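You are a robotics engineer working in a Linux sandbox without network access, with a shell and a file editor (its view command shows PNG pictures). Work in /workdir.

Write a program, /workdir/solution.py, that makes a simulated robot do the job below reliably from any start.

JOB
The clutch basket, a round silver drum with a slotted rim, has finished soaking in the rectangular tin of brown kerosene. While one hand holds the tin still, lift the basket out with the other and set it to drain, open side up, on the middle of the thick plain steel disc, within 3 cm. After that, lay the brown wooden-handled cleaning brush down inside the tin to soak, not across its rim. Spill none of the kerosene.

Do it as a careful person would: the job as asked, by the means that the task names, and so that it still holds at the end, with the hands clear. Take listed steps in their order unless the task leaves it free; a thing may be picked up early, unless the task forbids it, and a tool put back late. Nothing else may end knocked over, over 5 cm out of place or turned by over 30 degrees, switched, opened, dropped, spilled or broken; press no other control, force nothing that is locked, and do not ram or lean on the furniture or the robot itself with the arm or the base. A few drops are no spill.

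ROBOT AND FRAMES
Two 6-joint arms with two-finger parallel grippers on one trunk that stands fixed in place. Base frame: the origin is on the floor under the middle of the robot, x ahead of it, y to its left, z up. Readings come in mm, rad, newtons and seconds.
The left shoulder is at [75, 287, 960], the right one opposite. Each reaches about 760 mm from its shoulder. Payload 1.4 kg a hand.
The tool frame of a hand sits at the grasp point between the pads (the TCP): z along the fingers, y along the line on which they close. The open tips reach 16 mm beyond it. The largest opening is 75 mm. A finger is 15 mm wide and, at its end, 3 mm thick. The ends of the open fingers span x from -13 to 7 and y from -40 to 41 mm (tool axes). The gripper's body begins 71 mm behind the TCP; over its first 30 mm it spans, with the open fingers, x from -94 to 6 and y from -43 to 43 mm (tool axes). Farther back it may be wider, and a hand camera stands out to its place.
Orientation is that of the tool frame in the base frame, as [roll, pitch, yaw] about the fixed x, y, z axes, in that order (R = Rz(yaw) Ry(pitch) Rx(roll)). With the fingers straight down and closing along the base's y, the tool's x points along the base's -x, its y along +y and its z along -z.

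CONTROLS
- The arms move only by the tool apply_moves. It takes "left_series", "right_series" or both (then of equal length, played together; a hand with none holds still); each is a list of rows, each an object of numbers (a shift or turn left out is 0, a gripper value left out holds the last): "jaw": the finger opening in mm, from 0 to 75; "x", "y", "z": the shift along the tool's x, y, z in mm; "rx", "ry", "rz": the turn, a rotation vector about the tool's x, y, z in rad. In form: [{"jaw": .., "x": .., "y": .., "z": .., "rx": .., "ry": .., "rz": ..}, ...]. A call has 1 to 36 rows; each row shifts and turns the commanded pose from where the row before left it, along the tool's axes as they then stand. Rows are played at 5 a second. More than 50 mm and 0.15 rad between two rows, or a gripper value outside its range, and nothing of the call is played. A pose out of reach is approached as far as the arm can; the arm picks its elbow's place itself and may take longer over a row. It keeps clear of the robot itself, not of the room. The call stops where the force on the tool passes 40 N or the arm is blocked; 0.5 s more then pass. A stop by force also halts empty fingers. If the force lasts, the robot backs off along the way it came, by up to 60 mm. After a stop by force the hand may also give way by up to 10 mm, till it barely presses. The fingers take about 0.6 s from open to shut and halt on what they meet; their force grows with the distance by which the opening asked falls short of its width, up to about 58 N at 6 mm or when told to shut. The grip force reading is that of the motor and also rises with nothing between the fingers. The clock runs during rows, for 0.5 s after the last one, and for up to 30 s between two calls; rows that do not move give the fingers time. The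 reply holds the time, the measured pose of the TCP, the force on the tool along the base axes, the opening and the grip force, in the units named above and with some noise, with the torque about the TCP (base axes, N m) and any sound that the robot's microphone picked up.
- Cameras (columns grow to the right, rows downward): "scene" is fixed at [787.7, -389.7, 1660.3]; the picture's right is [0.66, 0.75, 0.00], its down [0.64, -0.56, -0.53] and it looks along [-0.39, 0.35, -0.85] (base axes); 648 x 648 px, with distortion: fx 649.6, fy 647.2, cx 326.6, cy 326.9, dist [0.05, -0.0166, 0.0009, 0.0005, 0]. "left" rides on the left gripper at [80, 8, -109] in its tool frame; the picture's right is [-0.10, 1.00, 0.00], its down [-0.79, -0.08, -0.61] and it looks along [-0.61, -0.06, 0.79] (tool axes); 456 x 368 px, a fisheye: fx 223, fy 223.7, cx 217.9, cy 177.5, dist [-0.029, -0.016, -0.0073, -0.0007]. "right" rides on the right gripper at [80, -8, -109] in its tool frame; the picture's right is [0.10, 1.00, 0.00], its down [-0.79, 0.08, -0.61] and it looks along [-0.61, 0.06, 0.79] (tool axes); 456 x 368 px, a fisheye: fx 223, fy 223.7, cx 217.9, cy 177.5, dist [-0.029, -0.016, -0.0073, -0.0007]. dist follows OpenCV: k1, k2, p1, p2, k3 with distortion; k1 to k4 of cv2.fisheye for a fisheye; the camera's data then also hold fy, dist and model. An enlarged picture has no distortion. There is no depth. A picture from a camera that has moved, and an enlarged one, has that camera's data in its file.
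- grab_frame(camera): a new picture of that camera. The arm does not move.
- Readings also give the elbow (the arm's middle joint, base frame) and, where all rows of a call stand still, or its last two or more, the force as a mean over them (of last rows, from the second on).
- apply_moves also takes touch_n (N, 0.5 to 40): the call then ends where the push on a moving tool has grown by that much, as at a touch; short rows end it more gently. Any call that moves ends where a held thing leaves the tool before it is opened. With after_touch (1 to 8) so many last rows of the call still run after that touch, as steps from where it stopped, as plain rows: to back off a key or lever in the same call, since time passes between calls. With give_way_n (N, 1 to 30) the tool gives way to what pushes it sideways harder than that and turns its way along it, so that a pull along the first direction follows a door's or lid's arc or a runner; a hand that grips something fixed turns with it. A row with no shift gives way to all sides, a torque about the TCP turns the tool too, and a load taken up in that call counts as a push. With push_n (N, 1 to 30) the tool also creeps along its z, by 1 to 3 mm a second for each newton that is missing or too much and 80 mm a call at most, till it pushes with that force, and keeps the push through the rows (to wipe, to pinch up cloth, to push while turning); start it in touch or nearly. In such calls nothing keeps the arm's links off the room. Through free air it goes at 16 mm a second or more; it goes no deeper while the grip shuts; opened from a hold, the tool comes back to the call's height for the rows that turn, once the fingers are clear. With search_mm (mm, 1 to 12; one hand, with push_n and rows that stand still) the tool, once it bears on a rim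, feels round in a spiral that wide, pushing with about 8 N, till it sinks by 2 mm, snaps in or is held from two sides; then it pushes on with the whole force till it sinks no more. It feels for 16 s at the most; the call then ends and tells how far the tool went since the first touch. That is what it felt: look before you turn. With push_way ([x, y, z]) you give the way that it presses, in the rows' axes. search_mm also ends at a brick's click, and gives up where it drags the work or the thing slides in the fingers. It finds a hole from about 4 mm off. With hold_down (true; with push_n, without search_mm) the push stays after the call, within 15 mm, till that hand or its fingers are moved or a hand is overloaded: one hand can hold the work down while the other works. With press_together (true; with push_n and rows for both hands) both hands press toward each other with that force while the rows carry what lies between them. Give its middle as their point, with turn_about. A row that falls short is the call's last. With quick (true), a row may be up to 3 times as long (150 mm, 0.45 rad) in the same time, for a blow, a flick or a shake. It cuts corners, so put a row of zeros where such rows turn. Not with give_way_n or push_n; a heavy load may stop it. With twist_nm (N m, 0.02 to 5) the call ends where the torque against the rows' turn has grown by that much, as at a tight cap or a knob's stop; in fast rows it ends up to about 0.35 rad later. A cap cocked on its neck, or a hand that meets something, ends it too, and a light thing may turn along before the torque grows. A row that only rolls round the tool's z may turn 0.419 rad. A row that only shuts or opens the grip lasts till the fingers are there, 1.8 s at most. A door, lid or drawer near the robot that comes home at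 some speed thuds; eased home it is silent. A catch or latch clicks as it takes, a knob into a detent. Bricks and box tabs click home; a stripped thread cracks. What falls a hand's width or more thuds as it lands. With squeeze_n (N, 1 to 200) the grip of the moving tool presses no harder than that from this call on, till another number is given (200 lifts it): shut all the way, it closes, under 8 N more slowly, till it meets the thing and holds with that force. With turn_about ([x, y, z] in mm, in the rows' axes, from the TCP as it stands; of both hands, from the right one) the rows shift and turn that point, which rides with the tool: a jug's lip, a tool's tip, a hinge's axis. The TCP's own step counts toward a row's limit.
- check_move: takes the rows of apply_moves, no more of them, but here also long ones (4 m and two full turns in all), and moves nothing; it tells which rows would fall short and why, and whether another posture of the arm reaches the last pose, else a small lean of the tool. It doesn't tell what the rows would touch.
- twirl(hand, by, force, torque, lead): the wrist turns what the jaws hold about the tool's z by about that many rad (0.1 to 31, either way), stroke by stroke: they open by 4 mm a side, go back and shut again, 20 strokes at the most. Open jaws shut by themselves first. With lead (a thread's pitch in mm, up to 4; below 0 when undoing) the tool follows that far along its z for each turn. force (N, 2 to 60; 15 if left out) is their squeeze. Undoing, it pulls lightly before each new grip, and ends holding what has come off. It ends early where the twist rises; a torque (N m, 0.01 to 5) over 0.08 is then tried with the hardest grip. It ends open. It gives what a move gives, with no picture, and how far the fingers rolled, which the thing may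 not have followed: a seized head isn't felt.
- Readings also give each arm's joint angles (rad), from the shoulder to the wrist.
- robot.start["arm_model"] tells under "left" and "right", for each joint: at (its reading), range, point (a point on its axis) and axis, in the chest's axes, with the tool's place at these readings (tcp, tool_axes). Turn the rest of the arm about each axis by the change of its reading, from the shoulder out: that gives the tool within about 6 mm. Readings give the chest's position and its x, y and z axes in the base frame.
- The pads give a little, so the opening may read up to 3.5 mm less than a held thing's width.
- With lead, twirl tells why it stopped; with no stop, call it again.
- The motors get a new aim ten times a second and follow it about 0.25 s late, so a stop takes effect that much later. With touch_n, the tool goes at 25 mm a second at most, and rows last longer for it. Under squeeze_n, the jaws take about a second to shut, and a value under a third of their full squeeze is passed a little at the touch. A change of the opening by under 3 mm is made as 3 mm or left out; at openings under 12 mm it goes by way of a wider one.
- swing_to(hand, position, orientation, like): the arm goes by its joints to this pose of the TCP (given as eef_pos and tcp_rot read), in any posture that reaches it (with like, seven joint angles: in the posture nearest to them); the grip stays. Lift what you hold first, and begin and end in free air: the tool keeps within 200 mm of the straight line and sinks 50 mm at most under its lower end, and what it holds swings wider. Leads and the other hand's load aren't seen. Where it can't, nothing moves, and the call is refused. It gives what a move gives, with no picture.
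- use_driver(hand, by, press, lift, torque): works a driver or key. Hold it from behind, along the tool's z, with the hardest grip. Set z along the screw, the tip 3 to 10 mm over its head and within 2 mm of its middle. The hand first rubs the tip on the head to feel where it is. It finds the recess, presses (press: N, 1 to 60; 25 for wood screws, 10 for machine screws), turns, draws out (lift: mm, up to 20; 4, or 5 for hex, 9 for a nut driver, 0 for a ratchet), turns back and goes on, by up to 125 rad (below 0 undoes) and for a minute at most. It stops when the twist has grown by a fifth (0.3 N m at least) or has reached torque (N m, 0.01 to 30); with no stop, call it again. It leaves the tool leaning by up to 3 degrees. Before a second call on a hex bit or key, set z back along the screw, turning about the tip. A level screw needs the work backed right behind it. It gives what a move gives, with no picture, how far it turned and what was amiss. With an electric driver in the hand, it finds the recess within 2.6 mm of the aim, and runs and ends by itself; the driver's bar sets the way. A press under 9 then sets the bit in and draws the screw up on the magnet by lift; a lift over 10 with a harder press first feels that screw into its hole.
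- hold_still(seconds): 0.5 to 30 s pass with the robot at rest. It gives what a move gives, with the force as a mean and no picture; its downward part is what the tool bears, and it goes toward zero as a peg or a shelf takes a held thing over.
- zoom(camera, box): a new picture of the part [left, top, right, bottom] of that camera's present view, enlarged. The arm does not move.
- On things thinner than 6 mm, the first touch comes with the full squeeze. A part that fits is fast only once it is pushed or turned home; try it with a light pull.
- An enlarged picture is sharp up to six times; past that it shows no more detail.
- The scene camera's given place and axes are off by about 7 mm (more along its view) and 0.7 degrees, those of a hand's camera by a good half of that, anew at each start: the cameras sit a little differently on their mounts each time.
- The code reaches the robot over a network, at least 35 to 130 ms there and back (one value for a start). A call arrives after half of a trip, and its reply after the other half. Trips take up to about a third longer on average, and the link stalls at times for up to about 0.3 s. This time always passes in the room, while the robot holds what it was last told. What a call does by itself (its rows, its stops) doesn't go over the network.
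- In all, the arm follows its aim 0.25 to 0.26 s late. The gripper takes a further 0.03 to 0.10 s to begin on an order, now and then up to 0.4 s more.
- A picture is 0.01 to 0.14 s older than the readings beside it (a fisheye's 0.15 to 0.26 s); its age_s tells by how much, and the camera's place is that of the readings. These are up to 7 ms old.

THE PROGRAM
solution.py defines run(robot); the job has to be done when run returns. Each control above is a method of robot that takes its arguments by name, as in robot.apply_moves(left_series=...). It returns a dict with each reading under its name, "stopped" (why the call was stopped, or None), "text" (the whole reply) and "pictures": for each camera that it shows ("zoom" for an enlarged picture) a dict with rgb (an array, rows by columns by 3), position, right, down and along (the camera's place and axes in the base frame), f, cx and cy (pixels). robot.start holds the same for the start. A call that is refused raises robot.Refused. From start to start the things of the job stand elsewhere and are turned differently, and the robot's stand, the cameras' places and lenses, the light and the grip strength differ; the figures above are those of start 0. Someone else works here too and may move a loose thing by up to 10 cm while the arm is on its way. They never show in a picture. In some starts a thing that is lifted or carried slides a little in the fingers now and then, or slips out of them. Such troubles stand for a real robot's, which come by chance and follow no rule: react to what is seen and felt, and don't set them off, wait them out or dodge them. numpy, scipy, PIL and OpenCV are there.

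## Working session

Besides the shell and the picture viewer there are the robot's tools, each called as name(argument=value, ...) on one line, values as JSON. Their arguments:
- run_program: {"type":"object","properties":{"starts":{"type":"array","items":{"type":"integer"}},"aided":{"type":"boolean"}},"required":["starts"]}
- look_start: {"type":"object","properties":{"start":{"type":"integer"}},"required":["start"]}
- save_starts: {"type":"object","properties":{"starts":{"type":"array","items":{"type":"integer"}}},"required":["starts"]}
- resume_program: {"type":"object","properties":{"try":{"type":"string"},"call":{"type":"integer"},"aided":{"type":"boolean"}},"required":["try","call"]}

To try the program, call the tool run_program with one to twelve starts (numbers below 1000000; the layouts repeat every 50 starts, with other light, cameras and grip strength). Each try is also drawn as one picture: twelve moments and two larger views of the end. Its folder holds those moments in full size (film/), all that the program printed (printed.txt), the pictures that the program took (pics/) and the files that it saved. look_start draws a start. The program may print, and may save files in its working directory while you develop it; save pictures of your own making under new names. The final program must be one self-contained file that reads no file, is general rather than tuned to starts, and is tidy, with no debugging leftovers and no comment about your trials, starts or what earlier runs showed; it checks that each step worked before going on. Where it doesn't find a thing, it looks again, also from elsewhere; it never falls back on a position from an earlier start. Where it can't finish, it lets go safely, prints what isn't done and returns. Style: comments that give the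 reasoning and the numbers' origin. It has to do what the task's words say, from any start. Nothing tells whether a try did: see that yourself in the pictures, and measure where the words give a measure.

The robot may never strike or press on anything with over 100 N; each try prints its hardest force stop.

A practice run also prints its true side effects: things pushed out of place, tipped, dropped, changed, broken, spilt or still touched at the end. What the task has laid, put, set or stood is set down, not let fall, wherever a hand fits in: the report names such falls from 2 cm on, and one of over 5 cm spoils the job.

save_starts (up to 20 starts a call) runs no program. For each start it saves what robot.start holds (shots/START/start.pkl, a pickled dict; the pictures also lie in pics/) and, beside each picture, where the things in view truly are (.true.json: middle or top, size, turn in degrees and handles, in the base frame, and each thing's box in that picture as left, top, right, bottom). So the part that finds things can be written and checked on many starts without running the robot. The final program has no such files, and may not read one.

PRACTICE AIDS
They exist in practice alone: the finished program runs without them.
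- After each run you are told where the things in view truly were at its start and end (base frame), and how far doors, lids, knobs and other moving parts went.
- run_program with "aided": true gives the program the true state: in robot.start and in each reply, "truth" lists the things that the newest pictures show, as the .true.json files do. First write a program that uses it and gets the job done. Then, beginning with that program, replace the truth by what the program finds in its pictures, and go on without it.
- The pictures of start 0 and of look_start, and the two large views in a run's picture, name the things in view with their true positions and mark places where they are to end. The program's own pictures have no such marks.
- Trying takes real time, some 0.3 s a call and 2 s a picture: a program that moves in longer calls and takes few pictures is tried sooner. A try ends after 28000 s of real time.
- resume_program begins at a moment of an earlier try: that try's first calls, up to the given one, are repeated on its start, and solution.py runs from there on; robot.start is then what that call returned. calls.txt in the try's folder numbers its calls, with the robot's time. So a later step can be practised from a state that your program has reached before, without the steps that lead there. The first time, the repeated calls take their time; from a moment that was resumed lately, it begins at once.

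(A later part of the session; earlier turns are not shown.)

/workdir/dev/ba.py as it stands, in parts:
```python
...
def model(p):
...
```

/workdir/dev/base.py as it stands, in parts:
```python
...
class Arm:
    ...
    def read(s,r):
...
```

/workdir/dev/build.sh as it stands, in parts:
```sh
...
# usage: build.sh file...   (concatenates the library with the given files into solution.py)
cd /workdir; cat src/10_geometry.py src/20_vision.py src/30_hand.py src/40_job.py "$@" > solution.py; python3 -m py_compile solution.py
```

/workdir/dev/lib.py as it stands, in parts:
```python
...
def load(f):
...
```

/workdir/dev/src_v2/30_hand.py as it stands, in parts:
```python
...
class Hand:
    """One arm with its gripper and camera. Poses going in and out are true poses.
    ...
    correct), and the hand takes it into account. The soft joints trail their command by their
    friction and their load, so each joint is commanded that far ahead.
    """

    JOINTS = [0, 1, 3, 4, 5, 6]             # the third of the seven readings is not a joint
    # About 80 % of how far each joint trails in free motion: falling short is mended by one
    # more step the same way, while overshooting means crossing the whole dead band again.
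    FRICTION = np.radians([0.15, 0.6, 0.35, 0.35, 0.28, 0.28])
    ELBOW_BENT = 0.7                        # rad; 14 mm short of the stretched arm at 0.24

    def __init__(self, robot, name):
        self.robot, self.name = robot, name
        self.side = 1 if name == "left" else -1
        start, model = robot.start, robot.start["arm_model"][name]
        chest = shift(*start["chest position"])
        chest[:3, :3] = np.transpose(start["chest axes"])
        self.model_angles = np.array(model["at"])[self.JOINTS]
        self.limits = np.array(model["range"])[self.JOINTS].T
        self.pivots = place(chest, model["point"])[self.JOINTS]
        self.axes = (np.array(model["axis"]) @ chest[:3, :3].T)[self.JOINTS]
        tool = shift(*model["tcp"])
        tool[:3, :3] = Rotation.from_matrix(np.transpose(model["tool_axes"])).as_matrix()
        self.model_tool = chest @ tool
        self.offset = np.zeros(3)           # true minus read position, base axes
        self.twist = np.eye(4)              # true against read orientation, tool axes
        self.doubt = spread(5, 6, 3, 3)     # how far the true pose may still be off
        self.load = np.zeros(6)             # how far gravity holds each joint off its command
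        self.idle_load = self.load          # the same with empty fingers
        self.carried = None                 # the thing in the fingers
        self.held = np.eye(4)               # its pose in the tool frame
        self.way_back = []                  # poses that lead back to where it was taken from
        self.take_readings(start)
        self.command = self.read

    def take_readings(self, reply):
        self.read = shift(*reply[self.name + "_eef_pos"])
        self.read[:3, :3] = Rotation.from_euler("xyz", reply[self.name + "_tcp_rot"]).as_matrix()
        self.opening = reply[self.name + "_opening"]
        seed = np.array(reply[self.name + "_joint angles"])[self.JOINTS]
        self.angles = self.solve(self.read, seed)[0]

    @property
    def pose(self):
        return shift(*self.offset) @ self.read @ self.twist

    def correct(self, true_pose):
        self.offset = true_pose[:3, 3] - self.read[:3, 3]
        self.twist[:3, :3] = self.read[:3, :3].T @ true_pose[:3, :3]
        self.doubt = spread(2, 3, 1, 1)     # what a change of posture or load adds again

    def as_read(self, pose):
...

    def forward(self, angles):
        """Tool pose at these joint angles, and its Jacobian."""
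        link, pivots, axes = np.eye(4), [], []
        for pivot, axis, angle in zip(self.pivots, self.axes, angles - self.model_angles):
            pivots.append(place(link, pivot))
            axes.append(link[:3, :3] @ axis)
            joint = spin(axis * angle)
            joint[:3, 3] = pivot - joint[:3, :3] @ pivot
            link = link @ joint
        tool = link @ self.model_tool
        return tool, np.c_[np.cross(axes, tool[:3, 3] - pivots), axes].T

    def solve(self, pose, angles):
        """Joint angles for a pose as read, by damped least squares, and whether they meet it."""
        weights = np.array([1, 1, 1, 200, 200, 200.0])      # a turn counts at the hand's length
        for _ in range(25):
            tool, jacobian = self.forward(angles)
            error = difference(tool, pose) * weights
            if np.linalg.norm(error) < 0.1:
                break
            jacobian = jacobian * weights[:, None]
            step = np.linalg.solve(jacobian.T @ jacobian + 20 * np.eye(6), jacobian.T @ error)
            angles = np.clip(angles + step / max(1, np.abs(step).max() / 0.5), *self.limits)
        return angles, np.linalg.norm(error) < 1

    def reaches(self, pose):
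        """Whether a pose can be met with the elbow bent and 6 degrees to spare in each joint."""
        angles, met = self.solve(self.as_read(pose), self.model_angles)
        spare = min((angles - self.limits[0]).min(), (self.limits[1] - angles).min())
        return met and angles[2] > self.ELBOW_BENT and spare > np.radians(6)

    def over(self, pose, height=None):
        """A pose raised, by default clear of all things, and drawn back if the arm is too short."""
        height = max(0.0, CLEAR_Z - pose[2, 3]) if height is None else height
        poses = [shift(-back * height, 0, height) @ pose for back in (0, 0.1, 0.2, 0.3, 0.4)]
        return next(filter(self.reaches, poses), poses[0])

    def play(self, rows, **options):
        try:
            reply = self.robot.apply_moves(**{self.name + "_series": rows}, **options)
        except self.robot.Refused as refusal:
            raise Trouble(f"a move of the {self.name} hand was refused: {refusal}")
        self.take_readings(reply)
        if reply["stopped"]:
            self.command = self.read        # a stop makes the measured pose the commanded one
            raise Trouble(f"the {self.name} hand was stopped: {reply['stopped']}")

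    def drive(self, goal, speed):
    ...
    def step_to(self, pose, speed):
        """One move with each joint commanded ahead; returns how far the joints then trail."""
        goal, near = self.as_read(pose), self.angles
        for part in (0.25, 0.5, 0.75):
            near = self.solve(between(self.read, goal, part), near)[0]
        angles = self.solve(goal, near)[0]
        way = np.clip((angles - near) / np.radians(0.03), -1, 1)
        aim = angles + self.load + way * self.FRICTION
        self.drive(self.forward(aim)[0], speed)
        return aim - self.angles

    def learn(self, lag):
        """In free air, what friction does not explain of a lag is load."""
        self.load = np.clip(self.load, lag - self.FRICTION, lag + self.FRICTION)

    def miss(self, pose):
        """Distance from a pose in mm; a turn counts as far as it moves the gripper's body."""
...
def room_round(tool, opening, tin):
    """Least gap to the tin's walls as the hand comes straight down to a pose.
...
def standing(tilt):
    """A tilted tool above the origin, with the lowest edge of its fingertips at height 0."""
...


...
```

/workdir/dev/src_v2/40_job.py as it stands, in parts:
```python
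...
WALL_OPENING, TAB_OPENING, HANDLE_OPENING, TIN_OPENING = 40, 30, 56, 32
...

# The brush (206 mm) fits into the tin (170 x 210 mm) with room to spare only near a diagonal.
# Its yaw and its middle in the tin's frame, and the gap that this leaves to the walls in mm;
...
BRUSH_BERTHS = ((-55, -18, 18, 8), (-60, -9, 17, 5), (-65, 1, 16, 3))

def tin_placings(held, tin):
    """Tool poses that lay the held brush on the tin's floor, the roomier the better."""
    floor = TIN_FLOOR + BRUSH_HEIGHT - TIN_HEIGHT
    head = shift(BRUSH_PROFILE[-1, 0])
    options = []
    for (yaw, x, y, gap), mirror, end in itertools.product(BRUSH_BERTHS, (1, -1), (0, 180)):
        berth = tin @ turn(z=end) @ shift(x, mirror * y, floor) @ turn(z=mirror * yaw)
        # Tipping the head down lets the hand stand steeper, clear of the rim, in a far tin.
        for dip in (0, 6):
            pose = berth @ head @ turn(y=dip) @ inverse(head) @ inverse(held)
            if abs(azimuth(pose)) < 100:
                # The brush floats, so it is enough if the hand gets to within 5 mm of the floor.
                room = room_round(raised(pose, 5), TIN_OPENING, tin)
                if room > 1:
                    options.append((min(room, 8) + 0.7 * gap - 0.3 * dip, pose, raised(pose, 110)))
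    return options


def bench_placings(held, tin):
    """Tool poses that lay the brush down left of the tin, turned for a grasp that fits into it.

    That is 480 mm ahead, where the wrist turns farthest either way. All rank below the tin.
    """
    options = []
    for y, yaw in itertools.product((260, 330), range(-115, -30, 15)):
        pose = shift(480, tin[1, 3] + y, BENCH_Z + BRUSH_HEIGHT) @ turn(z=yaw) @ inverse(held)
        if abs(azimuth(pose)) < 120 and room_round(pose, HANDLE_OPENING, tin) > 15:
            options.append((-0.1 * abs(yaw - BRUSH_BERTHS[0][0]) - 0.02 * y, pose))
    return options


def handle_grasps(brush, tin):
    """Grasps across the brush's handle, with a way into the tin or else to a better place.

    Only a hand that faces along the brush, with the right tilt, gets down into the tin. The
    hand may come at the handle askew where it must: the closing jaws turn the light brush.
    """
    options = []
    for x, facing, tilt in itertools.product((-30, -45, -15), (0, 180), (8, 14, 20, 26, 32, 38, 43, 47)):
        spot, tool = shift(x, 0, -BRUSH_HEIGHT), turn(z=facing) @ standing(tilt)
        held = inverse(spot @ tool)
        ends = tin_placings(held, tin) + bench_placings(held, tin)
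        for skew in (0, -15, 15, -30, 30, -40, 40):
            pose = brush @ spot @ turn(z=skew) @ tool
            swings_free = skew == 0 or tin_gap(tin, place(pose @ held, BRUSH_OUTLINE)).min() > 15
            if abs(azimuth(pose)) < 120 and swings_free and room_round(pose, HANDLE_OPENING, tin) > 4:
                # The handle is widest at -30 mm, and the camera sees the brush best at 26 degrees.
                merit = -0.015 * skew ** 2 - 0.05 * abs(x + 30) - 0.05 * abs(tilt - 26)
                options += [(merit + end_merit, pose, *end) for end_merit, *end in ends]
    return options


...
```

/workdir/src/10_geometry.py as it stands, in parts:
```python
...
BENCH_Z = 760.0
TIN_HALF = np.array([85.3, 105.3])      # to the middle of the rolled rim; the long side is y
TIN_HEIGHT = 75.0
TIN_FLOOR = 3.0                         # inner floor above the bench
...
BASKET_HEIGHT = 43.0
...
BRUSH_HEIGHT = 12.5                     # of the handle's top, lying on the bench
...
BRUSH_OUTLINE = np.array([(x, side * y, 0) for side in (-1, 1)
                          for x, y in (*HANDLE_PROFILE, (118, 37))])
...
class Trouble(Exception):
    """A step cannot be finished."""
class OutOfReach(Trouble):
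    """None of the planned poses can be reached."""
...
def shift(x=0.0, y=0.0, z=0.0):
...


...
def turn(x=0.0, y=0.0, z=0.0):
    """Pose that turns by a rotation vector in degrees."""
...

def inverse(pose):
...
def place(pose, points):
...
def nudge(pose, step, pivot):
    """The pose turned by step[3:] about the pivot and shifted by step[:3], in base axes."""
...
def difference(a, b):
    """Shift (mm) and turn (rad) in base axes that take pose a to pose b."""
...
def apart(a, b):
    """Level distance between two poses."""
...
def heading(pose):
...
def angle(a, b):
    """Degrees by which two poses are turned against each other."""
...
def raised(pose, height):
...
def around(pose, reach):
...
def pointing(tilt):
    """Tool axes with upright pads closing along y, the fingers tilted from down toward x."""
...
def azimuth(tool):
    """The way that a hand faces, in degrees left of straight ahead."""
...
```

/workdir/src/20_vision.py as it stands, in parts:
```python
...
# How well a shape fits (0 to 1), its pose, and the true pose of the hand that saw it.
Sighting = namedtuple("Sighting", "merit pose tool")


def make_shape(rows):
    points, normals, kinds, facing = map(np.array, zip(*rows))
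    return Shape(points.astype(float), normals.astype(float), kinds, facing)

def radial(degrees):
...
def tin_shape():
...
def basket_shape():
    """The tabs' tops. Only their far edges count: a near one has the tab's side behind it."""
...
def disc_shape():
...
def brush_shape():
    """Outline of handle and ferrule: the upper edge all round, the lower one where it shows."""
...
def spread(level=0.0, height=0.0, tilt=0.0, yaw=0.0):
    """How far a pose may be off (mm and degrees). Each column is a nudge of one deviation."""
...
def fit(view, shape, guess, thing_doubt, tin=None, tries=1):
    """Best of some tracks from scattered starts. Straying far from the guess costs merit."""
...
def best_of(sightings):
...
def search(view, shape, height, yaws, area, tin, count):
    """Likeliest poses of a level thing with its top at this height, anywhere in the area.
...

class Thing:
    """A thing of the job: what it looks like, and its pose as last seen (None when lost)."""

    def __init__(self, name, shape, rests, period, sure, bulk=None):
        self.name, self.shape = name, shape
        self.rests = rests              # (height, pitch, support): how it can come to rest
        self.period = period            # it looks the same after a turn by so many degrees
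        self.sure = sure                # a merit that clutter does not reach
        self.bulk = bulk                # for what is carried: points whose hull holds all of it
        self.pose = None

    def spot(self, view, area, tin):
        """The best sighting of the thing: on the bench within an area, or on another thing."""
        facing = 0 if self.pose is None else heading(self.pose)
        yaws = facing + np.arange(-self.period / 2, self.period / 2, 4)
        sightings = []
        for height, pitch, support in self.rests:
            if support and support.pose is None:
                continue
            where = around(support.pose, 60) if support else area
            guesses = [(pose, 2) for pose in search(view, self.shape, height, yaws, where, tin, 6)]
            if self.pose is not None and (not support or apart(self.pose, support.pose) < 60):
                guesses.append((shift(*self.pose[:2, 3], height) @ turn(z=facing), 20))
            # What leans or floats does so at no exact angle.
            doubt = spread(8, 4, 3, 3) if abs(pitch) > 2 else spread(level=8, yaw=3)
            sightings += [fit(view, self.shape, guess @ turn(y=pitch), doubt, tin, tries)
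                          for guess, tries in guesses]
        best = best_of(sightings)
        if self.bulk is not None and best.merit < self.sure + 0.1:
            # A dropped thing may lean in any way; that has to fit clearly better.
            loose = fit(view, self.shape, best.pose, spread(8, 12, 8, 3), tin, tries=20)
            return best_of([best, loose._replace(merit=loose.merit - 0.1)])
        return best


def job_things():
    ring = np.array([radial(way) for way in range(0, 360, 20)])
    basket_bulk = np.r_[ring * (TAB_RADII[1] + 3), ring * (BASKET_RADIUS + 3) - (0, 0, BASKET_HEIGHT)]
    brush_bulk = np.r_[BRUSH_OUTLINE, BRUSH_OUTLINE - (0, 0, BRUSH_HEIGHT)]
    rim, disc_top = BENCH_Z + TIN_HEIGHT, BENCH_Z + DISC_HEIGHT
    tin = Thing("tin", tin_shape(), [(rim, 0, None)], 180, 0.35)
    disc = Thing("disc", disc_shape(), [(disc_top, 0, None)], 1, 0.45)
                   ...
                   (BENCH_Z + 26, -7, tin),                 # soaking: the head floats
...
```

View /workdir/dev/a.png

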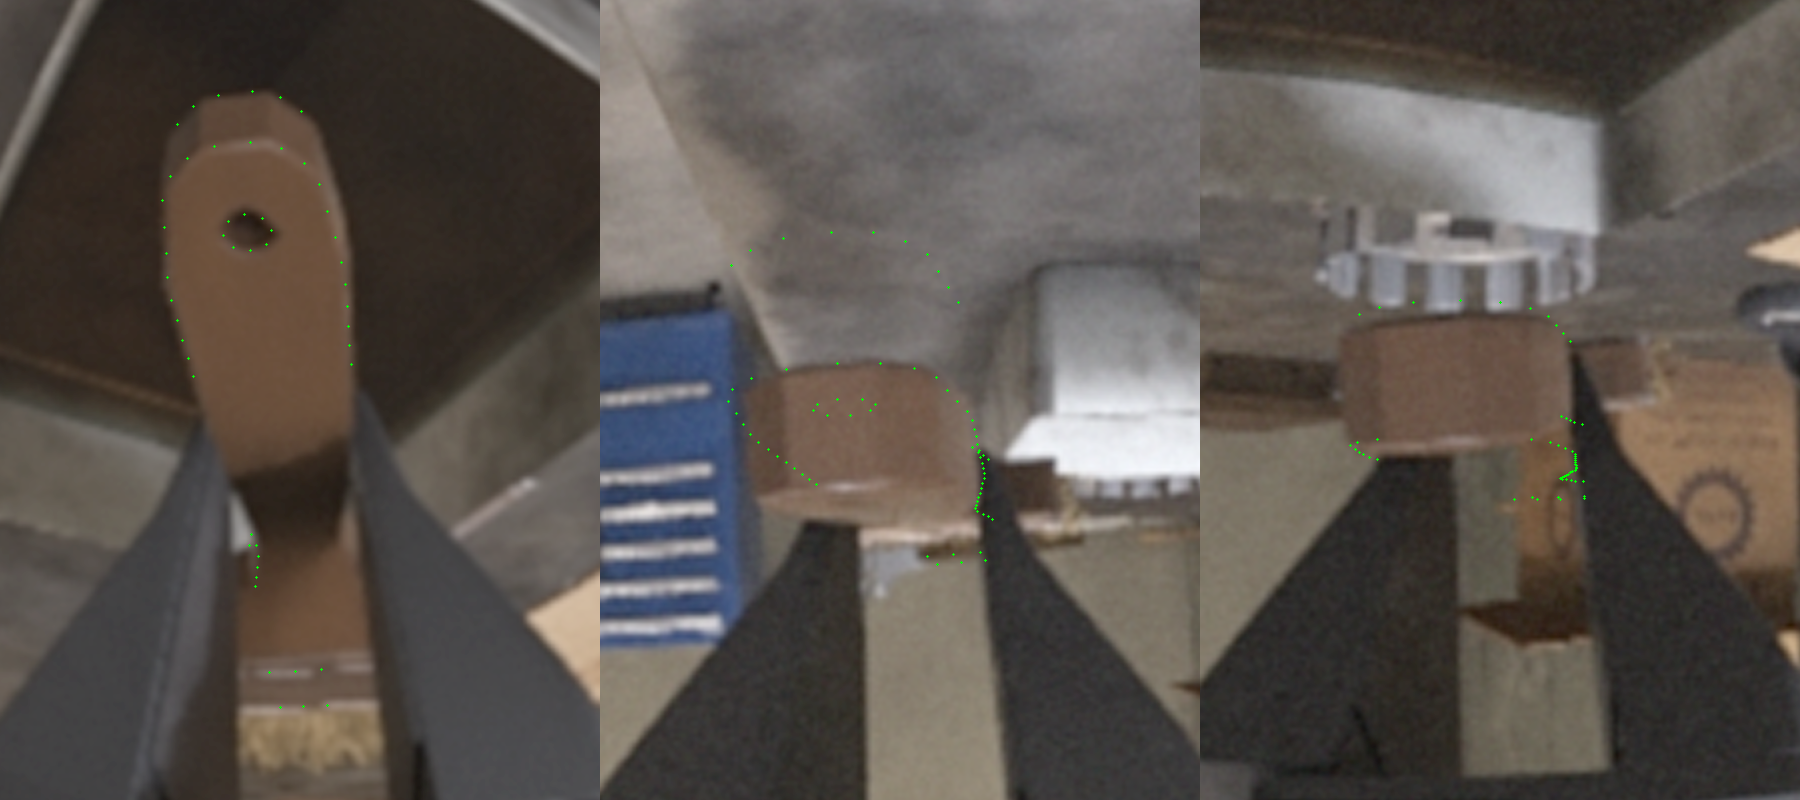

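```bash
cd /workdir; cat > dev/x.py <<'E'
from lib import *
class Rb:
    start=pickle.load(open('shots/0/start.pkl','rb'))
L=Hand(Rb,'left')
for bent in (0.7,0.5):
  L.ELBOW_BENT=bent
  for tx,ty in((610,-30),(610,70),(560,-30),(510,-30)):
    for gx in(-30,-60):
      p=place(shift(tx-22,ty+22)@turn(z=-55),[gx,0,0])
      print(bent,tx,ty,gx,[(z,next((t for t in range(0,70,1) if L.reaches(shift(p[0],p[1],z)@turn(z=-55)@pointing(t))),None)) for z in(780,800,820,845,870,900)])
import collections
for s in range(0,40,3):
    st=pickle.load(open(f'shots/{s}/start.pkl','rb'));print(st['chest position'],end=' ')
E
python3 dev/x.py
```

```text
0.7 610 -30 -30 [(780, 28), (800, 29), (820, 30), (845, 31), (870, 33), (900, 35)]
0.7 610 -30 -60 [(780, 21), (800, 22), (820, 23), (845, 24), (870, 26), (900, 29)]
0.7 610 70 -30 [(780, 18), (800, 19), (820, 20), (845, 21), (870, 23), (900, 26)]
0.7 610 70 -60 [(780, 11), (800, 12), (820, 13), (845, 15), (870, 17), (900, 20)]
0.7 560 -30 -30 [(780, 17), (800, 17), (820, 18), (845, 20), (870, 22), (900, 24)]
0.7 560 -30 -60 [(780, 10), (800, 10), (820, 11), (845, 13), (870, 15), (900, 17)]
0.7 510 -30 -30 [(780, 6), (800, 7), (820, 8), (845, 9), (870, 11), (900, 14)]
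0.7 510 -30 -60 [(780, 0), (800, 0), (820, 0), (845, 2), (870, 4), (900, 7)]
0.5 610 -30 -30 [(780, 25), (800, 26), (820, 27), (845, 28), (870, 30), (900, 33)]
0.5 610 -30 -60 [(780, 19), (800, 19), (820, 20), (845, 22), (870, 24), (900, 26)]
0.5 610 70 -30 [(780, 15), (800, 16), (820, 17), (845, 19), (870, 21), (900, 24)]
0.5 610 70 -60 [(780, 8), (800, 9), (820, 10), (845, 12), (870, 14), (900, 17)]
0.5 560 -30 -30 [(780, 14), (800, 15), (820, 16), (845, 17), (870, 19), (900, 22)]
0.5 560 -30 -60 [(780, 7), (800, 8), (820, 9), (845, 10), (870, 12), (900, 15)]
0.5 510 -30 -30 [(780, 4), (800, 4), (820, 5), (845, 7), (870, 9), (900, 11)]
0.5 510 -30 -60 [(780, 0), (800, 0), (820, 0), (845, 0), (870, 2), (900, 5)]
[-0.1, -0.0, 960.0] [-0.2, -0.0, 960.0] [-0.0, -0.1, 960.0] [0.1, -0.0, 960.2] [0.0, -0.1, 960.1] [-0.1, 0.0, 960.0] [-0.1, 0.1, 960.0] [-0.1, 0.1, 960.1] [0.2, 0.2, 960.0] [-0.1, -0.0, 959.9] [-0.1, -0.0, 960.0] [0.1, -0.1, 960.0] [-0.1, -0.0, 960.1] [-0.0, -0.1, 959.8] 
```

```bash
cd /workdir; cat > dev/x.py <<'E'
from lib import *
for s in(5,8,26):
    d=pickle.load(open(f'dev/sweep{s}.pkl','rb'))
    class Rb: start=pickle.load(open(f'shots/{s}/start.pkl','rb'))
    H=Hand(Rb,'left');S=[sh for sh in d['shots'] if sh['merit']>.3]
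    E=np.array([difference(sh['read'],sh['true']) for sh in S]);J=[H.forward(H.solve(sh['read'],sh['angles'])[0])[1] for sh in S]
    W=np.array([1/2,1/2,1/2,150,150,150]);k=np.array([1,1,1,57.3,57.3,57.3])
    def tryfit(name,A,sig):
        M=np.vstack([a*W[:,None] for a in A])*sig;y=(E*W).ravel()
        u=np.linalg.solve(M.T@M+np.eye(len(sig)),M.T@y);r=(y-M@u).reshape(-1,6)/W*k
        print(' ',name,'rms',np.sqrt((r**2).mean(0)).round(2).tolist(),'par',u*sig*np.where(sig<.5,57.3,1))
    for sh,e in zip(S,E): print(s,sh['tag'],e*k)
    r=np.radians
    tryfit('base',[np.eye(6)]*len(S),np.r_[10,10,10,r([4,4,4])])
    tryfit('joint',J,r([3]*6))
    tryfit('joint+mount',[np.c_[j,np.r_[sh['read'][:3,:3],np.zeros((3,3))]] for j,sh in zip(J,S)],np.r_[r([3]*6),4,4,4])
E
python3 dev/x.py
```

```text
5 ('tin', 0, 45) [ -2.7   7.3 -14.9   1.4   2.3   1.4]
5 ('tin', -55, 32) [-5.7 10.9 -7.9  1.6  3.9  1.7]
5 ('mid', -55, 20) [-6.   5.8 -5.8  0.8  3.3  1.4]
5 ('mid', -55, 40) [ -5.1   3.3 -10.4   0.4   4.1   1.3]
5 ('mid', 0, 20) [-4.6  3.  -6.4  0.8  3.4  1.8]
  base rms [1.17, 2.91, 3.32, 0.43, 0.63, 0.17] par [-4.8  6.  -9.   1.   3.4  1.5]
  joint rms [1.18, 2.11, 2.29, 0.17, 0.31, 0.14] par [-0.4  1.8 -2.   3.5  0.2  1.2]
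  joint+mount rms [0.67, 2.1, 2.25, 0.16, 0.31, 0.14] par [-0.5  2.  -1.5  3.   0.2  1.1 -1.3 -0.4 -2.7]
8 ('tin', 0, 30) [-0.8 -6.   2.7 -1.9 -4.8  0.3]
8 ('tin', 0, 45) [ 0.4 -2.9  6.3 -2.2 -4.   0.5]
8 ('tin', -55, 32) [ 0.4 -8.5  3.4 -2.1 -3.6  1. ]
8 ('mid', -55, 40) [ 1.5 -5.5  6.8 -0.4 -3.   0.4]
8 ('brush', 0, 20, 120) [ 3.1 -1.   0.8 -0.2 -3.6  1.1]
  base rms [1.3, 2.58, 2.26, 0.88, 0.59, 0.33] par [ 0.9 -4.7  4.  -1.3 -3.8  0.7]
  joint rms [2.6, 1.98, 2.29, 0.45, 0.58, 0.3] par [ 0.5 -3.4  6.  -6.6  0.4  1.2]
  joint+mount rms [1.68, 1.66, 2.36, 0.48, 0.53, 0.3] par [ 0.7 -3.6  4.7 -5.2  0.4  1.4  4.2  1.6  5.9]
26 ('tin', 0, 45) [-2.5  3.4 -7.4  3.9  1.  -1.8]
26 ('tin', -55, 32) [ 2.4  5.4 -3.9  3.   0.3 -2.6]
26 ('tin', -55, 45) [ 2.6  4.7 -6.8  3.3  0.2 -2. ]
26 ('mid', -90, 20) [-0.8 -0.7  0.   2.5 -1.4 -1.4]
26 ('mid', -55, 20) [ 3.1  2.5 -4.6  2.4  0.4 -2.4]
26 ('mid', -55, 40) [ 3.   1.9 -6.   2.6 -0.  -2.3]
26 ('mid', 0, 20) [-1.   4.5 -4.1  2.   1.2 -2.4]
  base rms [2.17, 1.95, 2.28, 0.59, 0.76, 0.39] par [ 1.   3.1 -4.6  2.8  0.2 -2.1]
  joint rms [1.59, 1.77, 2.04, 0.47, 0.68, 0.67] par [ 0.3  1.5 -1.9  2.1  1.3 -2.9]
  joint+mount rms [1.26, 1.41, 2.0, 0.46, 0.68, 0.67] par [ 0.4  1.3 -1.1  1.4  1.4 -2.7 -1.7  1.9 -2.3]
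```

```bash
cd /workdir; cat >> dev/x.py <<'E'
    Rz=[turn(z=np.degrees(np.arctan2(*(sh['read'][:2,3]-H.pivots[0][:2])[::-1])))[:3,:3] for sh in S]
    tryfit('plane',[block_diag(q,q) for q in Rz],np.r_[10,10,10,r([4,4,4])])
    tryfit('jointrot+shift',[np.c_[j*np.array([0,0,0,1,1,1])[:,None],np.eye(6,3)] for j in J],np.r_[r([1,1,1,3,2,2]),10,10,10])
print(H.axes,H.pivots)
E
python3 dev/x.py | grep -v "^[0-9]"
```

```text
  base rms [1.17, 2.91, 3.32, 0.43, 0.63, 0.17] par [-4.8  6.  -9.   1.   3.4  1.5]
  joint rms [1.18, 2.11, 2.29, 0.17, 0.31, 0.14] par [-0.4  1.8 -2.   3.5  0.2  1.2]
  joint+mount rms [0.67, 2.1, 2.25, 0.16, 0.31, 0.14] par [-0.5  2.  -1.5  3.   0.2  1.1 -1.3 -0.4 -2.7]
  plane rms [1.05, 2.53, 3.32, 0.16, 0.59, 0.17] par [-6.9  3.7 -9.  -0.4  3.5  1.5]
  jointrot+shift rms [1.17, 2.91, 3.32, 0.18, 0.28, 0.13] par [-0.2  0.3  0.3  2.8  0.3  1.3 -4.8  6.  -9. ]
  base rms [1.3, 2.58, 2.26, 0.88, 0.59, 0.33] par [ 0.9 -4.7  4.  -1.3 -3.8  0.7]
  joint rms [2.6, 1.98, 2.29, 0.45, 0.58, 0.3] par [ 0.5 -3.4  6.  -6.6  0.4  1.2]
  joint+mount rms [1.68, 1.66, 2.36, 0.48, 0.53, 0.3] par [ 0.7 -3.6  4.7 -5.2  0.4  1.4  4.2  1.6  5.9]
  plane rms [0.52, 2.33, 2.26, 0.39, 0.74, 0.33] par [ 2.5 -4.4  4.  -0.2 -4.1  0.7]
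  jointrot+shift rms [1.3, 2.58, 2.26, 0.48, 0.52, 0.3] par [ 0.5 -0.4 -0.4 -3.4  0.4  1.3  0.9 -4.7  4. ]
  base rms [2.17, 1.95, 2.28, 0.59, 0.76, 0.39] par [ 1.   3.1 -4.6  2.8  0.2 -2.1]
  joint rms [1.59, 1.77, 2.04, 0.47, 0.68, 0.67] par [ 0.3  1.5 -1.9  2.1  1.3 -2.9]
  joint+mount rms [1.26, 1.41, 2.0, 0.46, 0.68, 0.67] par [ 0.4  1.3 -1.1  1.4  1.4 -2.7 -1.7  1.9 -2.3]
  plane rms [2.22, 2.0, 2.28, 0.57, 0.86, 0.39] par [-0.4  3.1 -4.6  2.5  1.3 -2.1]
  jointrot+shift rms [2.17, 1.95, 2.28, 0.45, 0.68, 0.67] par [ 0.6  0.2  0.2  1.4  1.5 -2.6  1.   3.1 -4.6]
[[ 0.   0.  -1. ]
 [ 0.7  0.8  0. ]
 [ 0.7  0.8  0. ]
 [ 0.7  0.8  0. ]
 [ 0.8 -0.7  0. ]
 [-0.  -0.   1. ]] [[  60.   300.1  919.1]
 [  75.2  287.1  960. ]
 [ 111.1  256.4 1219.7]
 [ 299.2   95.2 1267.3]
 [ 329.5   69.3 1193.5]
 [ 299.8   95.  1158. ]]
```

```bash
cd /workdir; ls runs/010_start4 runs/011_start4; cat runs/010_start4/printed.txt | cut -c1-700 | head -30; cat runs/011_start4/printed.txt | cut -c1-900 | head -30; tail -30 runs/011_start4/solution.py
```

```text
runs/010_start4:
calls.txt
film
film.png
log.txt
pics
printed.txt
solution.py

runs/011_start4:
calls.txt
film
film.png
log.txt
pics
printed.txt
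solution.py
    camera = place(tool, (80, 0, -109))[2]
    low = max(40.0, BENCH_Z + TIN_HEIGHT + 55 - camera)
    return max(low + 40, CLEAR_Z - tool[2, 3]), low

MODEL={'left': {'at': [0.42097, 0.07994, 0.0, 1.55893, 1.50151, 1.56294, 0.41905], 'range': [[-2.58309, 3.01942], [-1.53589, 2.05949], [0.0, 0.0], [0.03491, 3.05433], [-1.53589, 1.53589], [0.03491, 3.10669], [-2.05949, 2.05949]], 'point': [[60.0, 300.0, -40.9], [78.2, 291.8, 0.0], [78.2, 291.8, 0.0], [97.5, 283.2, 263.2], [324.3, 181.7, 306.3], [360.4, 165.5, 232.4], [324.3, 181.4, 197.0]], 'axis': [[0.0, 0.0, -1.0], [0.4086, 0.9127, 0.0], [0.0, 0.0, 0.0], [0.4086, 0.9127, 0.0], [0.4086, 0.9127, 0.0], [0.9127, -0.4086, 0.0011], [0.0022, 0.0076, 1.0]], 'slides': [False, False, False, False, False, False, False], 'tcp': [280.0, 180.5, 66.1], 'tool_axes': [[-1.0, 0.0019, 0.0022], [0.0019, 1.0, -0.0076], [-0.0022, -0.0076, -1.0]]}, 'right': {'at': [-0.00401, 0.46688, 0.0, 1.62804, 1.04423, 1.56451, -0.00506], 'range': [[-2.58309, 3.01942], [-1.53589, 2.05949], [0.0, 0.0], [0.03491, 3.05433], [-1.53589, 1.53589], [0.03491, 3.10669], [-2.05949, 2.05949]], 'point': [[60.0, -300.0, -40.9], [80.0, -300.1, 0.0], [80.0, -300.1, 0.0], [198.8, -300.5, 235.7], [441.0, -301.5, 165.1], [480.6, -301.7, 91.2], [441.2, -301.3, 55.8]], 'axis': [[0.0, 0.0, 1.0], [0.0041, 1.0, 0.0], [0.0, 0.0, 0.0], [0.0041, 1.0, 0.0], [0.0041, 1.0, 0.0], [-1.0, 0.0041, -0.0024], [0.0024, 0.0063, -1.0]], 'slides': [False, False, False, False, False, False, False], 'tcp': [397.5, -300.5, -75.3], 'tool_axes': [[-1.0, -0.0009, -0.0024], [-0.0009, 1.0, 0.0063], [0.0024, 0.0063, -1.0]]}}

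np.set_printoptions(precision=1,suppress=True,linewidth=170)
LOG=open('log.txt','w')
def note(*a): print(*a,file=LOG,flush=True)
def run(robot):
    robot.start.setdefault('arm_model',MODEL)
    L=Hand(robot,'left')
    def truth(zoom=True):
        r=robot.grab_frame(camera='scene');T={t['name'].split()[-1]:t for t in r['truth']}
        if zoom:
            c=View(r['pictures']['scene']).project(np.array([*T['tin']['centre'][:2],820.]))
            robot.zoom(camera='scene',box=[int(c[0]-110),int(c[1]-110),int(c[0]+110),int(c[1]+110)])
        note('   ',T['tin']['centre'],T['tin']['yaw'],T['brush']['centre'],T['brush']['yaw'],T['brush']['tilt'],L.opening);return T
    T=truth(False);tin=shift(*T['tin']['centre'][:2],835);br=shift(*T['brush']['centre'])@turn(z=T['brush']['yaw'])
    held=inverse(L.pose)@br
    goal=tin@shift(-16,16,-55)@turn(z=-55)@inverse(held)
    L.move(raised(goal,100),within=2);T=truth(False)
    goal=shift(*(tin[:2,3]+[-16,16]-T['brush']['centre'][:2]))@goal
    L.move(raised(goal,90),within=2);truth(False)
    L.move(goal,60);truth()
    for d in(5,10,15,20,25,30):
        L.step_to(shift(0,-d)@goal,40);note('y',d,difference(shift(0,-d)@goal,L.pose));truth(d==25)
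    L.move(goal,60)
    for d in(5,10,15,20,25,30):
        L.step_to(shift(d)@goal,40);note('x',d,difference(shift(d)@goal,L.pose));truth(d==25)
```

```bash
cd /workdir; grep -rn -i "out of reach" runs/*/calls.txt runs/*/printed.txt runs/*/log.txt 2>/dev/null | cut -c1-600 | head -8; sed -n 1,6p runs/008_start4/calls.txt | cut -c1-300
```

```text
runs/009_start26/log.txt:28:left hand out of reach, approached as far as the arm can: row 2 (row 2: joint 4 at its end (1 is at the shoulder); short by 9.0 mm and 0.0 rad)
runs/009_start26/log.txt:39:chest axes: [[1.0, 0.0, 0.0], [0.0, 1.0, 0.0], [0.0, 0.0, 1.0]] ['stopped', 'text', 't', 'left_eef_pos', 'left_tcp_rot', 'left_force', 'left_torque', 'left_opening', 'left_grip_force', 'left_joint angles', 'left_elbow', 'left hand out of reach, approached as far as the arm can', 'right_eef_pos', 'right_tcp_rot', 'right_force', 'right_torque', 'right_opening', 'right_grip_force', 'right_joint angles', 'right_elbow', "left joints allow a turn about the tool's z of", 'chest position', 'chest axes', 'truth', 'pictures']
runs/009_start5/log.txt:24:left hand out of reach, approached as far as the arm can: row 2 (row 2: joint 4 at its end (1 is at the shoulder); short by 10.0 mm and 0.0 rad)
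runs/009_start5/log.txt:35:chest axes: [[1.0, 0.0, 0.0], [0.0, 1.0, 0.0], [0.0, 0.0, 1.0]] ['stopped', 'text', 't', 'left_eef_pos', 'left_tcp_rot', 'left_force', 'left_torque', 'left_opening', 'left_grip_force', 'left_joint angles', 'left_elbow', 'left hand out of reach, approached as far as the arm can', 'right_eef_pos', 'right_tcp_rot', 'right_force', 'right_torque', 'right_opening', 'right_grip_force', 'right_joint angles', 'right_elbow', "left joints allow a turn about the tool's z of", 'chest position', 'chest axes', 'truth', 'pictures']
runs/009_start8/log.txt:25:left hand out of reach, approached as far as the arm can: row 2 (row 2: joint 4 at its end (1 is at the shoulder); short by 12.0 mm and 0.0 rad)
runs/009_start8/log.txt:36:chest axes: [[1.0, 0.0, 0.0], [0.0, 1.0, 0.0], [0.0, 0.0, 1.0]] ['stopped', 'text', 't', 'left_eef_pos', 'left_tcp_rot', 'left_force', 'left_torque', 'left_opening', 'left_grip_force', 'left_joint angles', 'left_elbow', 'left hand out of reach, approached as far as the arm can', 'right_eef_pos', 'right_tcp_rot', 'right_force', 'right_torque', 'right_opening', 'right_grip_force', 'right_joint angles', 'right_elbow', "left joints allow a turn about the tool's z of", 'chest position', 'chest axes', 'truth', 'pictures']
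1 0.1 s grab_frame
2 1.1 s grab_frame
3 3.3 s grab_frame
4 4.6 s grab_frame
5 6.4 s apply_moves
6 9.4 s apply_moves
```

```bash
cd /workdir; cat > dev/edit.py <<'E'
def sub(f,a,b):
    f={'g':'src/10_geometry.py','v':'src/20_vision.py','h':'src/30_hand.py','j':'src/40_job.py'}.get(f,f)
    s=open(f).read(); assert s.count(a)==1,(f,a,s.count(a)); open(f,'w').write(s.replace(a,b))
def cut(f,a,b,new):
    f={'g':'src/10_geometry.py','v':'src/20_vision.py','h':'src/30_hand.py','j':'src/40_job.py'}.get(f,f)
    s=open(f).read(); assert s.count(a)==1,(f,a,s.count(a)); i=s.index(a); j=s.index(b,i) if b else len(s); open(f,'w').write(s[:i]+new+s[j:])
E
cat > dev/x.py <<'E'
from edit import *
sub('h','''    ELBOW_BENT = 0.7                        # rad; 14 mm short of the stretched arm at 0.24
''','''    MOST_LOAD = 0.07                        # rad; three times what the basket weighs a joint down
    ELBOW_STRETCHED, ELBOW_BENT = 0.24, 0.7         # rad; the arm reaches 14 mm less when so bent
''')
sub('h','''        self.limits = np.array(model["range"])[self.JOINTS].T
''','''        self.limits = np.array(model["range"])[self.JOINTS].T
        self.limits[0, 2] = self.ELBOW_STRETCHED
        self.limits += [[self.MOST_LOAD], [-self.MOST_LOAD]]    # room to command a joint ahead
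''')
sub('h','''        self.twist = np.eye(4)              # true against read orientation, tool axes
''','''        self.twist = np.zeros(3)            # the same for the orientation, by wrist joint
''')
sub('h','spread(5, 6, 3, 3) ','spread(5, 7, 3, 3) ')
cut('h','    @property\n    def pose','    def forward','''    def wrist_axes(self, pose):
        """The wrist turns across the arm's plane, along the fingers, and square to both."""
        across = np.cross((0, 0, 1), pose[:3, 3] - self.pivots[0])
        across /= np.linalg.norm(across)
        return np.c_[across, pose[:3, 2], np.cross(across, pose[:3, 2])]

    def error(self, read):
        return np.r_[self.offset, self.wrist_axes(read) @ self.twist]

    @property
    def pose(self):
        return nudge(self.read, self.error(self.read), self.read[:3, 3])

    def correct(self, true_pose):
        error = difference(self.read, true_pose)
        self.offset, self.twist = error[:3], np.linalg.solve(self.wrist_axes(self.read), error[3:])
        self.doubt = spread(2, 4, 1, 1)     # what a change of posture or load adds again

    def as_read(self, pose):
        roughly = nudge(pose, -self.error(pose), pose[:3, 3])
        return nudge(pose, -self.error(roughly), pose[:3, 3])

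''')
sub('h','by damped least squares, and whether they meet it."""','by damped least squares, and the mm they miss it by."""')
sub('h','return angles, np.linalg.norm(error) < 1','return angles, np.linalg.norm(error)')
cut('h','    def reaches','    def over','''    def reaches(self, pose):
        """Whether a pose can be met with the elbow bent and 2 degrees to spare in each joint."""
        angles, short = self.solve(self.as_read(pose), self.model_angles)
        spare = min((angles - self.limits[0]).min(), (self.limits[1] - angles).min())
        return short < 1 and angles[2] > self.ELBOW_BENT and spare > np.radians(2)

''')
sub('h','''        if reply["stopped"]:
            self.command = self.read        # a stop makes the measured pose the commanded one
            raise Trouble(f"the {self.name} hand was stopped: {reply['stopped']}")
''','''        if reply["stopped"] or "out of reach" in reply["text"]:
            self.command = self.read        # either makes the measured pose the commanded one
            raise Trouble(f"the {self.name} hand stopped short: {reply['stopped'] or 'out of reach'}")
''')
sub('h','''        angles = self.solve(goal, near)[0]
''','''        angles, short = self.solve(goal, near)
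        if short > 10:
            raise OutOfReach(f"the {self.name} hand does not reach that far")
''')
sub('h','''        self.load = np.clip(self.load, lag - self.FRICTION, lag + self.FRICTION)
''','''        load = np.clip(self.load, lag - self.FRICTION, lag + self.FRICTION)
        self.load = np.clip(load, -self.MOST_LOAD, self.MOST_LOAD)
''')
cut('v','''class Thing:''','        best = best_of(sightings)','''class Thing:
    """A thing of the job: what it looks like, and its pose as last seen (None when lost)."""

    def __init__(self, name, shape, rests, period, sure, bulk=None):
        self.name, self.shape, self.rests = name, shape, rests
        self.period = period            # it looks the same after a turn by so many degrees
        self.sure = sure                # a merit that clutter does not reach
        self.bulk = bulk                # for what is carried: points whose hull holds all of it
        self.pose = None

    def spot(self, view, area, tin):
        """The best sighting of the thing: on the bench within an area, or on another thing."""
        facing = 0 if self.pose is None else heading(self.pose)
        yaws = facing + np.arange(-self.period / 2, self.period / 2, 4)
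        sightings = []
        for height, pitch, support, handicap in self.rests:
            if support and support.pose is None:
                continue
            where = around(support.pose, 60) if support else area
            guesses = [(pose, 2) for pose in search(view, self.shape, height, yaws, where, tin, 6)]
            if self.pose is not None and (not support or apart(self.pose, support.pose) < 60):
                guesses.append((shift(*self.pose[:2, 3], height) @ turn(z=facing), 20))
            # What leans or floats does so at no exact angle.
            doubt = spread(8, 4, 3, 3) if abs(pitch) > 2 else spread(level=8, yaw=3)
            for guess, tries in guesses:
                sighting = fit(view, self.shape, guess @ turn(y=pitch), doubt, tin, tries)
                sightings.append(sighting._replace(merit=sighting.merit - handicap))
''')
sub('v','''            # A dropped thing may lean in any way; that has to fit clearly better.
''','''            # A dropped thing may lean in any way.
''')
sub('v','loose.merit - 0.1)','loose.merit - MISHAP)')
cut('v','    tin = Thing("tin"',None,'''    tin = Thing("tin", tin_shape(), [Rest(rim)], 180, 0.35)
    disc = Thing("disc", disc_shape(), [Rest(disc_top)], 1, 0.45)
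    basket_rests = [Rest(BENCH_Z + TIN_FLOOR + BASKET_HEIGHT), Rest(disc_top + BASKET_HEIGHT, 0, disc)]
    brush_rests = [Rest(BENCH_Z + BRUSH_HEIGHT, -1),        # the ferrule lifts its head a little
                   Rest(BENCH_Z + 27, -7, tin),             # soaking: the head floats
                   Rest(rim + BRUSH_HEIGHT, 0, tin, MISHAP),                # across the rim
                   Rest(rim - 15, 22, tin, MISHAP), Rest(rim - 32, -21, tin, MISHAP)]   # one end on it
    return (tin, Thing("basket", basket_shape(), basket_rests, 30, 0.33, basket_bulk),
            disc, Thing("brush", brush_shape(), brush_rests, 360, 0.45, brush_bulk))
''')
sub('v','''Sighting = namedtuple("Sighting", "merit pose tool")
''','''Sighting = namedtuple("Sighting", "merit pose tool")
# How a thing can come to rest: its top's height, its pitch, what it is on or in if that is not
# the bench, and by how much it must fit better than the usual ways to be believed.
Rest = namedtuple("Rest", "height pitch support handicap", defaults=(0, None, 0))
MISHAP = 0.1
''')
cut('j','# The brush (206 mm) fits','def bench_placings','''def tin_placings(held, tin):
    """Ways into the tin for the held brush, the roomier the better; each begins at its entry.

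    The brush (204 mm) goes into the tin (168 x 208 mm inside) only near a diagonal. It is held
    head down and ends with its bristles 2 mm from a corner's walls and 3 mm over the floor.
    """
    inside, underside = TIN_HALF - 1.3, BRUSH_OUTLINE - (0, 0, BRUSH_HEIGHT)
    options = []
    for yaw, mirror, end in itertools.product((55, 58, 61), (1, -1), (0, 180)):
        slope = turn(z=end + mirror * yaw) @ turn(y=BRUSH_DIP)
        corner, outline = np.sign(slope[:2, 0]), place(slope, underside)
        toward_corner = outline[:, :2] * corner
        berth = shift(*corner * (inside - 2 - toward_corner.max(0)),
                      TIN_FLOOR + 3 - TIN_HEIGHT - outline[:, 2].min())
        pose = tin @ berth @ slope @ inverse(held)
        room = room_round(pose, TIN_OPENING, tin)
        if room > 1 and abs(azimuth(pose)) < 100:
            handle_gap = (2 * inside - 2 - np.ptp(toward_corner, axis=0)).min()
            entry = shift(*-way_in(pose @ held).sum(0)) @ pose
            options.append((min(room, 8) + 0.7 * handle_gap, entry, raised(entry, 55), pose))
    return options


def way_in(brush):
    """The two shifts that take the dipped brush from its entry into its berth.

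    It enters 25 mm short of the corner, where only its head is below the rim. Going forward
    then takes the handle's end over the near wall, so each end has all of the slack in turn.
    """
    return np.array([25 * radial(heading(brush)), (0, 0, -51)])


''')
sub('j','56, 32\n','56, 30\nBRUSH_DIP = 10                          # degrees; its head is then 35 mm lower than its end\n')
sub('j','abs(yaw - BRUSH_BERTHS[0][0])','abs(yaw + 55)')
sub('j','(-30, -45, -15), (0, 180), (8, 14, 20, 26, 32, 38, 43, 47)','(-30, -40, -50, -20), (0, 180), (8, 14, 20, 26, 31, 36, 41, 47)')
E
python3 dev/x.py; cat > dev/x.py <<'E'
from lib import *
class Rb:
    start=pickle.load(open('shots/0/start.pkl','rb'))
L=Hand(Rb,'left')
for tx,ty in((610,-30),(610,70),(560,20),(510,-30),(510,70)):
  tin=shift(tx,ty,835);print(tx,ty)
  for x in(-15,-30,-40,-50,-60):
    out=[]
    for tilt in(14,20,26,31,36,41,47):
        held=inverse(shift(x,0,-BRUSH_HEIGHT)@standing(tilt));o=[e for e in tin_placings(held,tin) if all(L.reaches(p) for p in e[1:])]
        if o:
            b=max(o,key=lambda e:e[0]);out.append(f"t{tilt}: {b[0]:.0f} r{room_round(b[3],30,tin):.0f} az{azimuth(b[1]):.0f}")
    print('  ',x,' | '.join(out))
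e=b[1]@held;print(place(e,[(-60,0,-12.5),(118,0,-12.5)]),b[3]@held)
E
python3 dev/x.py
```

```text
610 -30
   -15 t47: 18 r7 az-55
   -30 t47: 19 r11 az-55
   -40 t47: 19 r8 az-55
   -50 t41: 19 r12 az-55 | t47: 19 r9 az-55
   -60 t41: 18 r12 az-58 | t47: 18 r11 az-58
610 70
   -15 t41: 19 r10 az-55 | t47: 18 r7 az-55
   -30 t36: 19 r18 az-55 | t41: 19 r15 az-55 | t47: 19 r11 az-55
   -40 t36: 19 r16 az-55 | t41: 19 r13 az-55 | t47: 19 r8 az-55
   -50 t36: 19 r13 az-55 | t41: 19 r12 az-55 | t47: 19 r9 az-55
   -60 t31: 19 r9 az-55 | t36: 19 r7 az-55 | t41: 18 r12 az-58 | t47: 18 r11 az-58
560 20
   -15 t31: 19 r24 az-55 | t36: 19 r16 az-55 | t41: 19 r10 az-55 | t47: 18 r7 az-55
   -30 t31: 19 r21 az-55 | t36: 19 r18 az-55 | t41: 19 r15 az-55 | t47: 19 r11 az-55
   -40 t26: 19 r21 az-55 | t31: 19 r19 az-55 | t36: 19 r16 az-55 | t41: 19 r13 az-55 | t47: 19 r8 az-55
   -50 t26: 19 r15 az-55 | t31: 19 r14 az-55 | t36: 19 r13 az-55 | t41: 19 r12 az-55 | t47: 19 r9 az-55
   -60 t26: 19 r10 az-55 | t31: 19 r9 az-55 | t36: 19 r7 az-55 | t41: 18 r12 az-58 | t47: 18 r11 az-58
510 -30
   -15 t26: 19 r29 az-55 | t31: 19 r24 az-55 | t36: 19 r16 az-55 | t41: 19 r10 az-55 | t47: 18 r7 az-55
   -30 t26: 19 r24 az-55 | t31: 19 r21 az-55 | t36: 19 r18 az-55 | t41: 19 r15 az-55 | t47: 19 r11 az-55
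   -40 t26: 19 r21 az-55 | t31: 19 r19 az-55 | t36: 19 r16 az-55 | t41: 19 r13 az-55 | t47: 19 r8 az-55
   -50 t20: 19 r17 az-55 | t26: 19 r15 az-55 | t31: 19 r14 az-55 | t36: 19 r13 az-55 | t41: 19 r12 az-55 | t47: 19 r9 az-55
   -60 t20: 19 r11 az-55 | t26: 19 r10 az-55 | t31: 19 r9 az-55 | t36: 19 r7 az-55 | t41: 18 r12 az-58 | t47: 18 r11 az-58
510 70
   -15 t14: 19 r35 az-55 | t20: 19 r33 az-55 | t26: 19 r29 az-55 | t31: 19 r24 az-55 | t36: 19 r16 az-55 | t41: 19 r10 az-55 | t47: 18 r7 az-55
   -30 t14: 19 r29 az-55 | t20: 19 r27 az-55 | t26: 19 r24 az-55 | t31: 19 r21 az-55 | t36: 19 r18 az-55 | t41: 19 r15 az-55 | t47: 19 r11 az-55
   -40 t14: 19 r24 az-55 | t20: 19 r22 az-55 | t26: 19 r21 az-55 | t31: 19 r19 az-55 | t36: 19 r16 az-55 | t41: 19 r13 az-55 | t47: 19 r8 az-55
   -50 t14: 19 r18 az-55 | t20: 19 r17 az-55 | t26: 19 r15 az-55 | t31: 19 r14 az-55 | t36: 19 r13 az-55 | t41: 19 r12 az-55 | t47: 19 r9 az-55
   -60 t14: 19 r13 az-55 | t20: 19 r11 az-55 | t26: 19 r10 az-55 | t31: 19 r9 az-55 | t36: 19 r7 az-55 | t41: 18 r12 az-58 | t47: 18 r11 az-58
[[454.5 157.5 847.9]
 [547.4   8.8 817. ]] [[  0.5   0.8   0.1 500.2]
 [ -0.8   0.5  -0.1  84.3]
 [ -0.2   0.    1.  798.8]
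 [  0.    0.    0.    1. ]]
```

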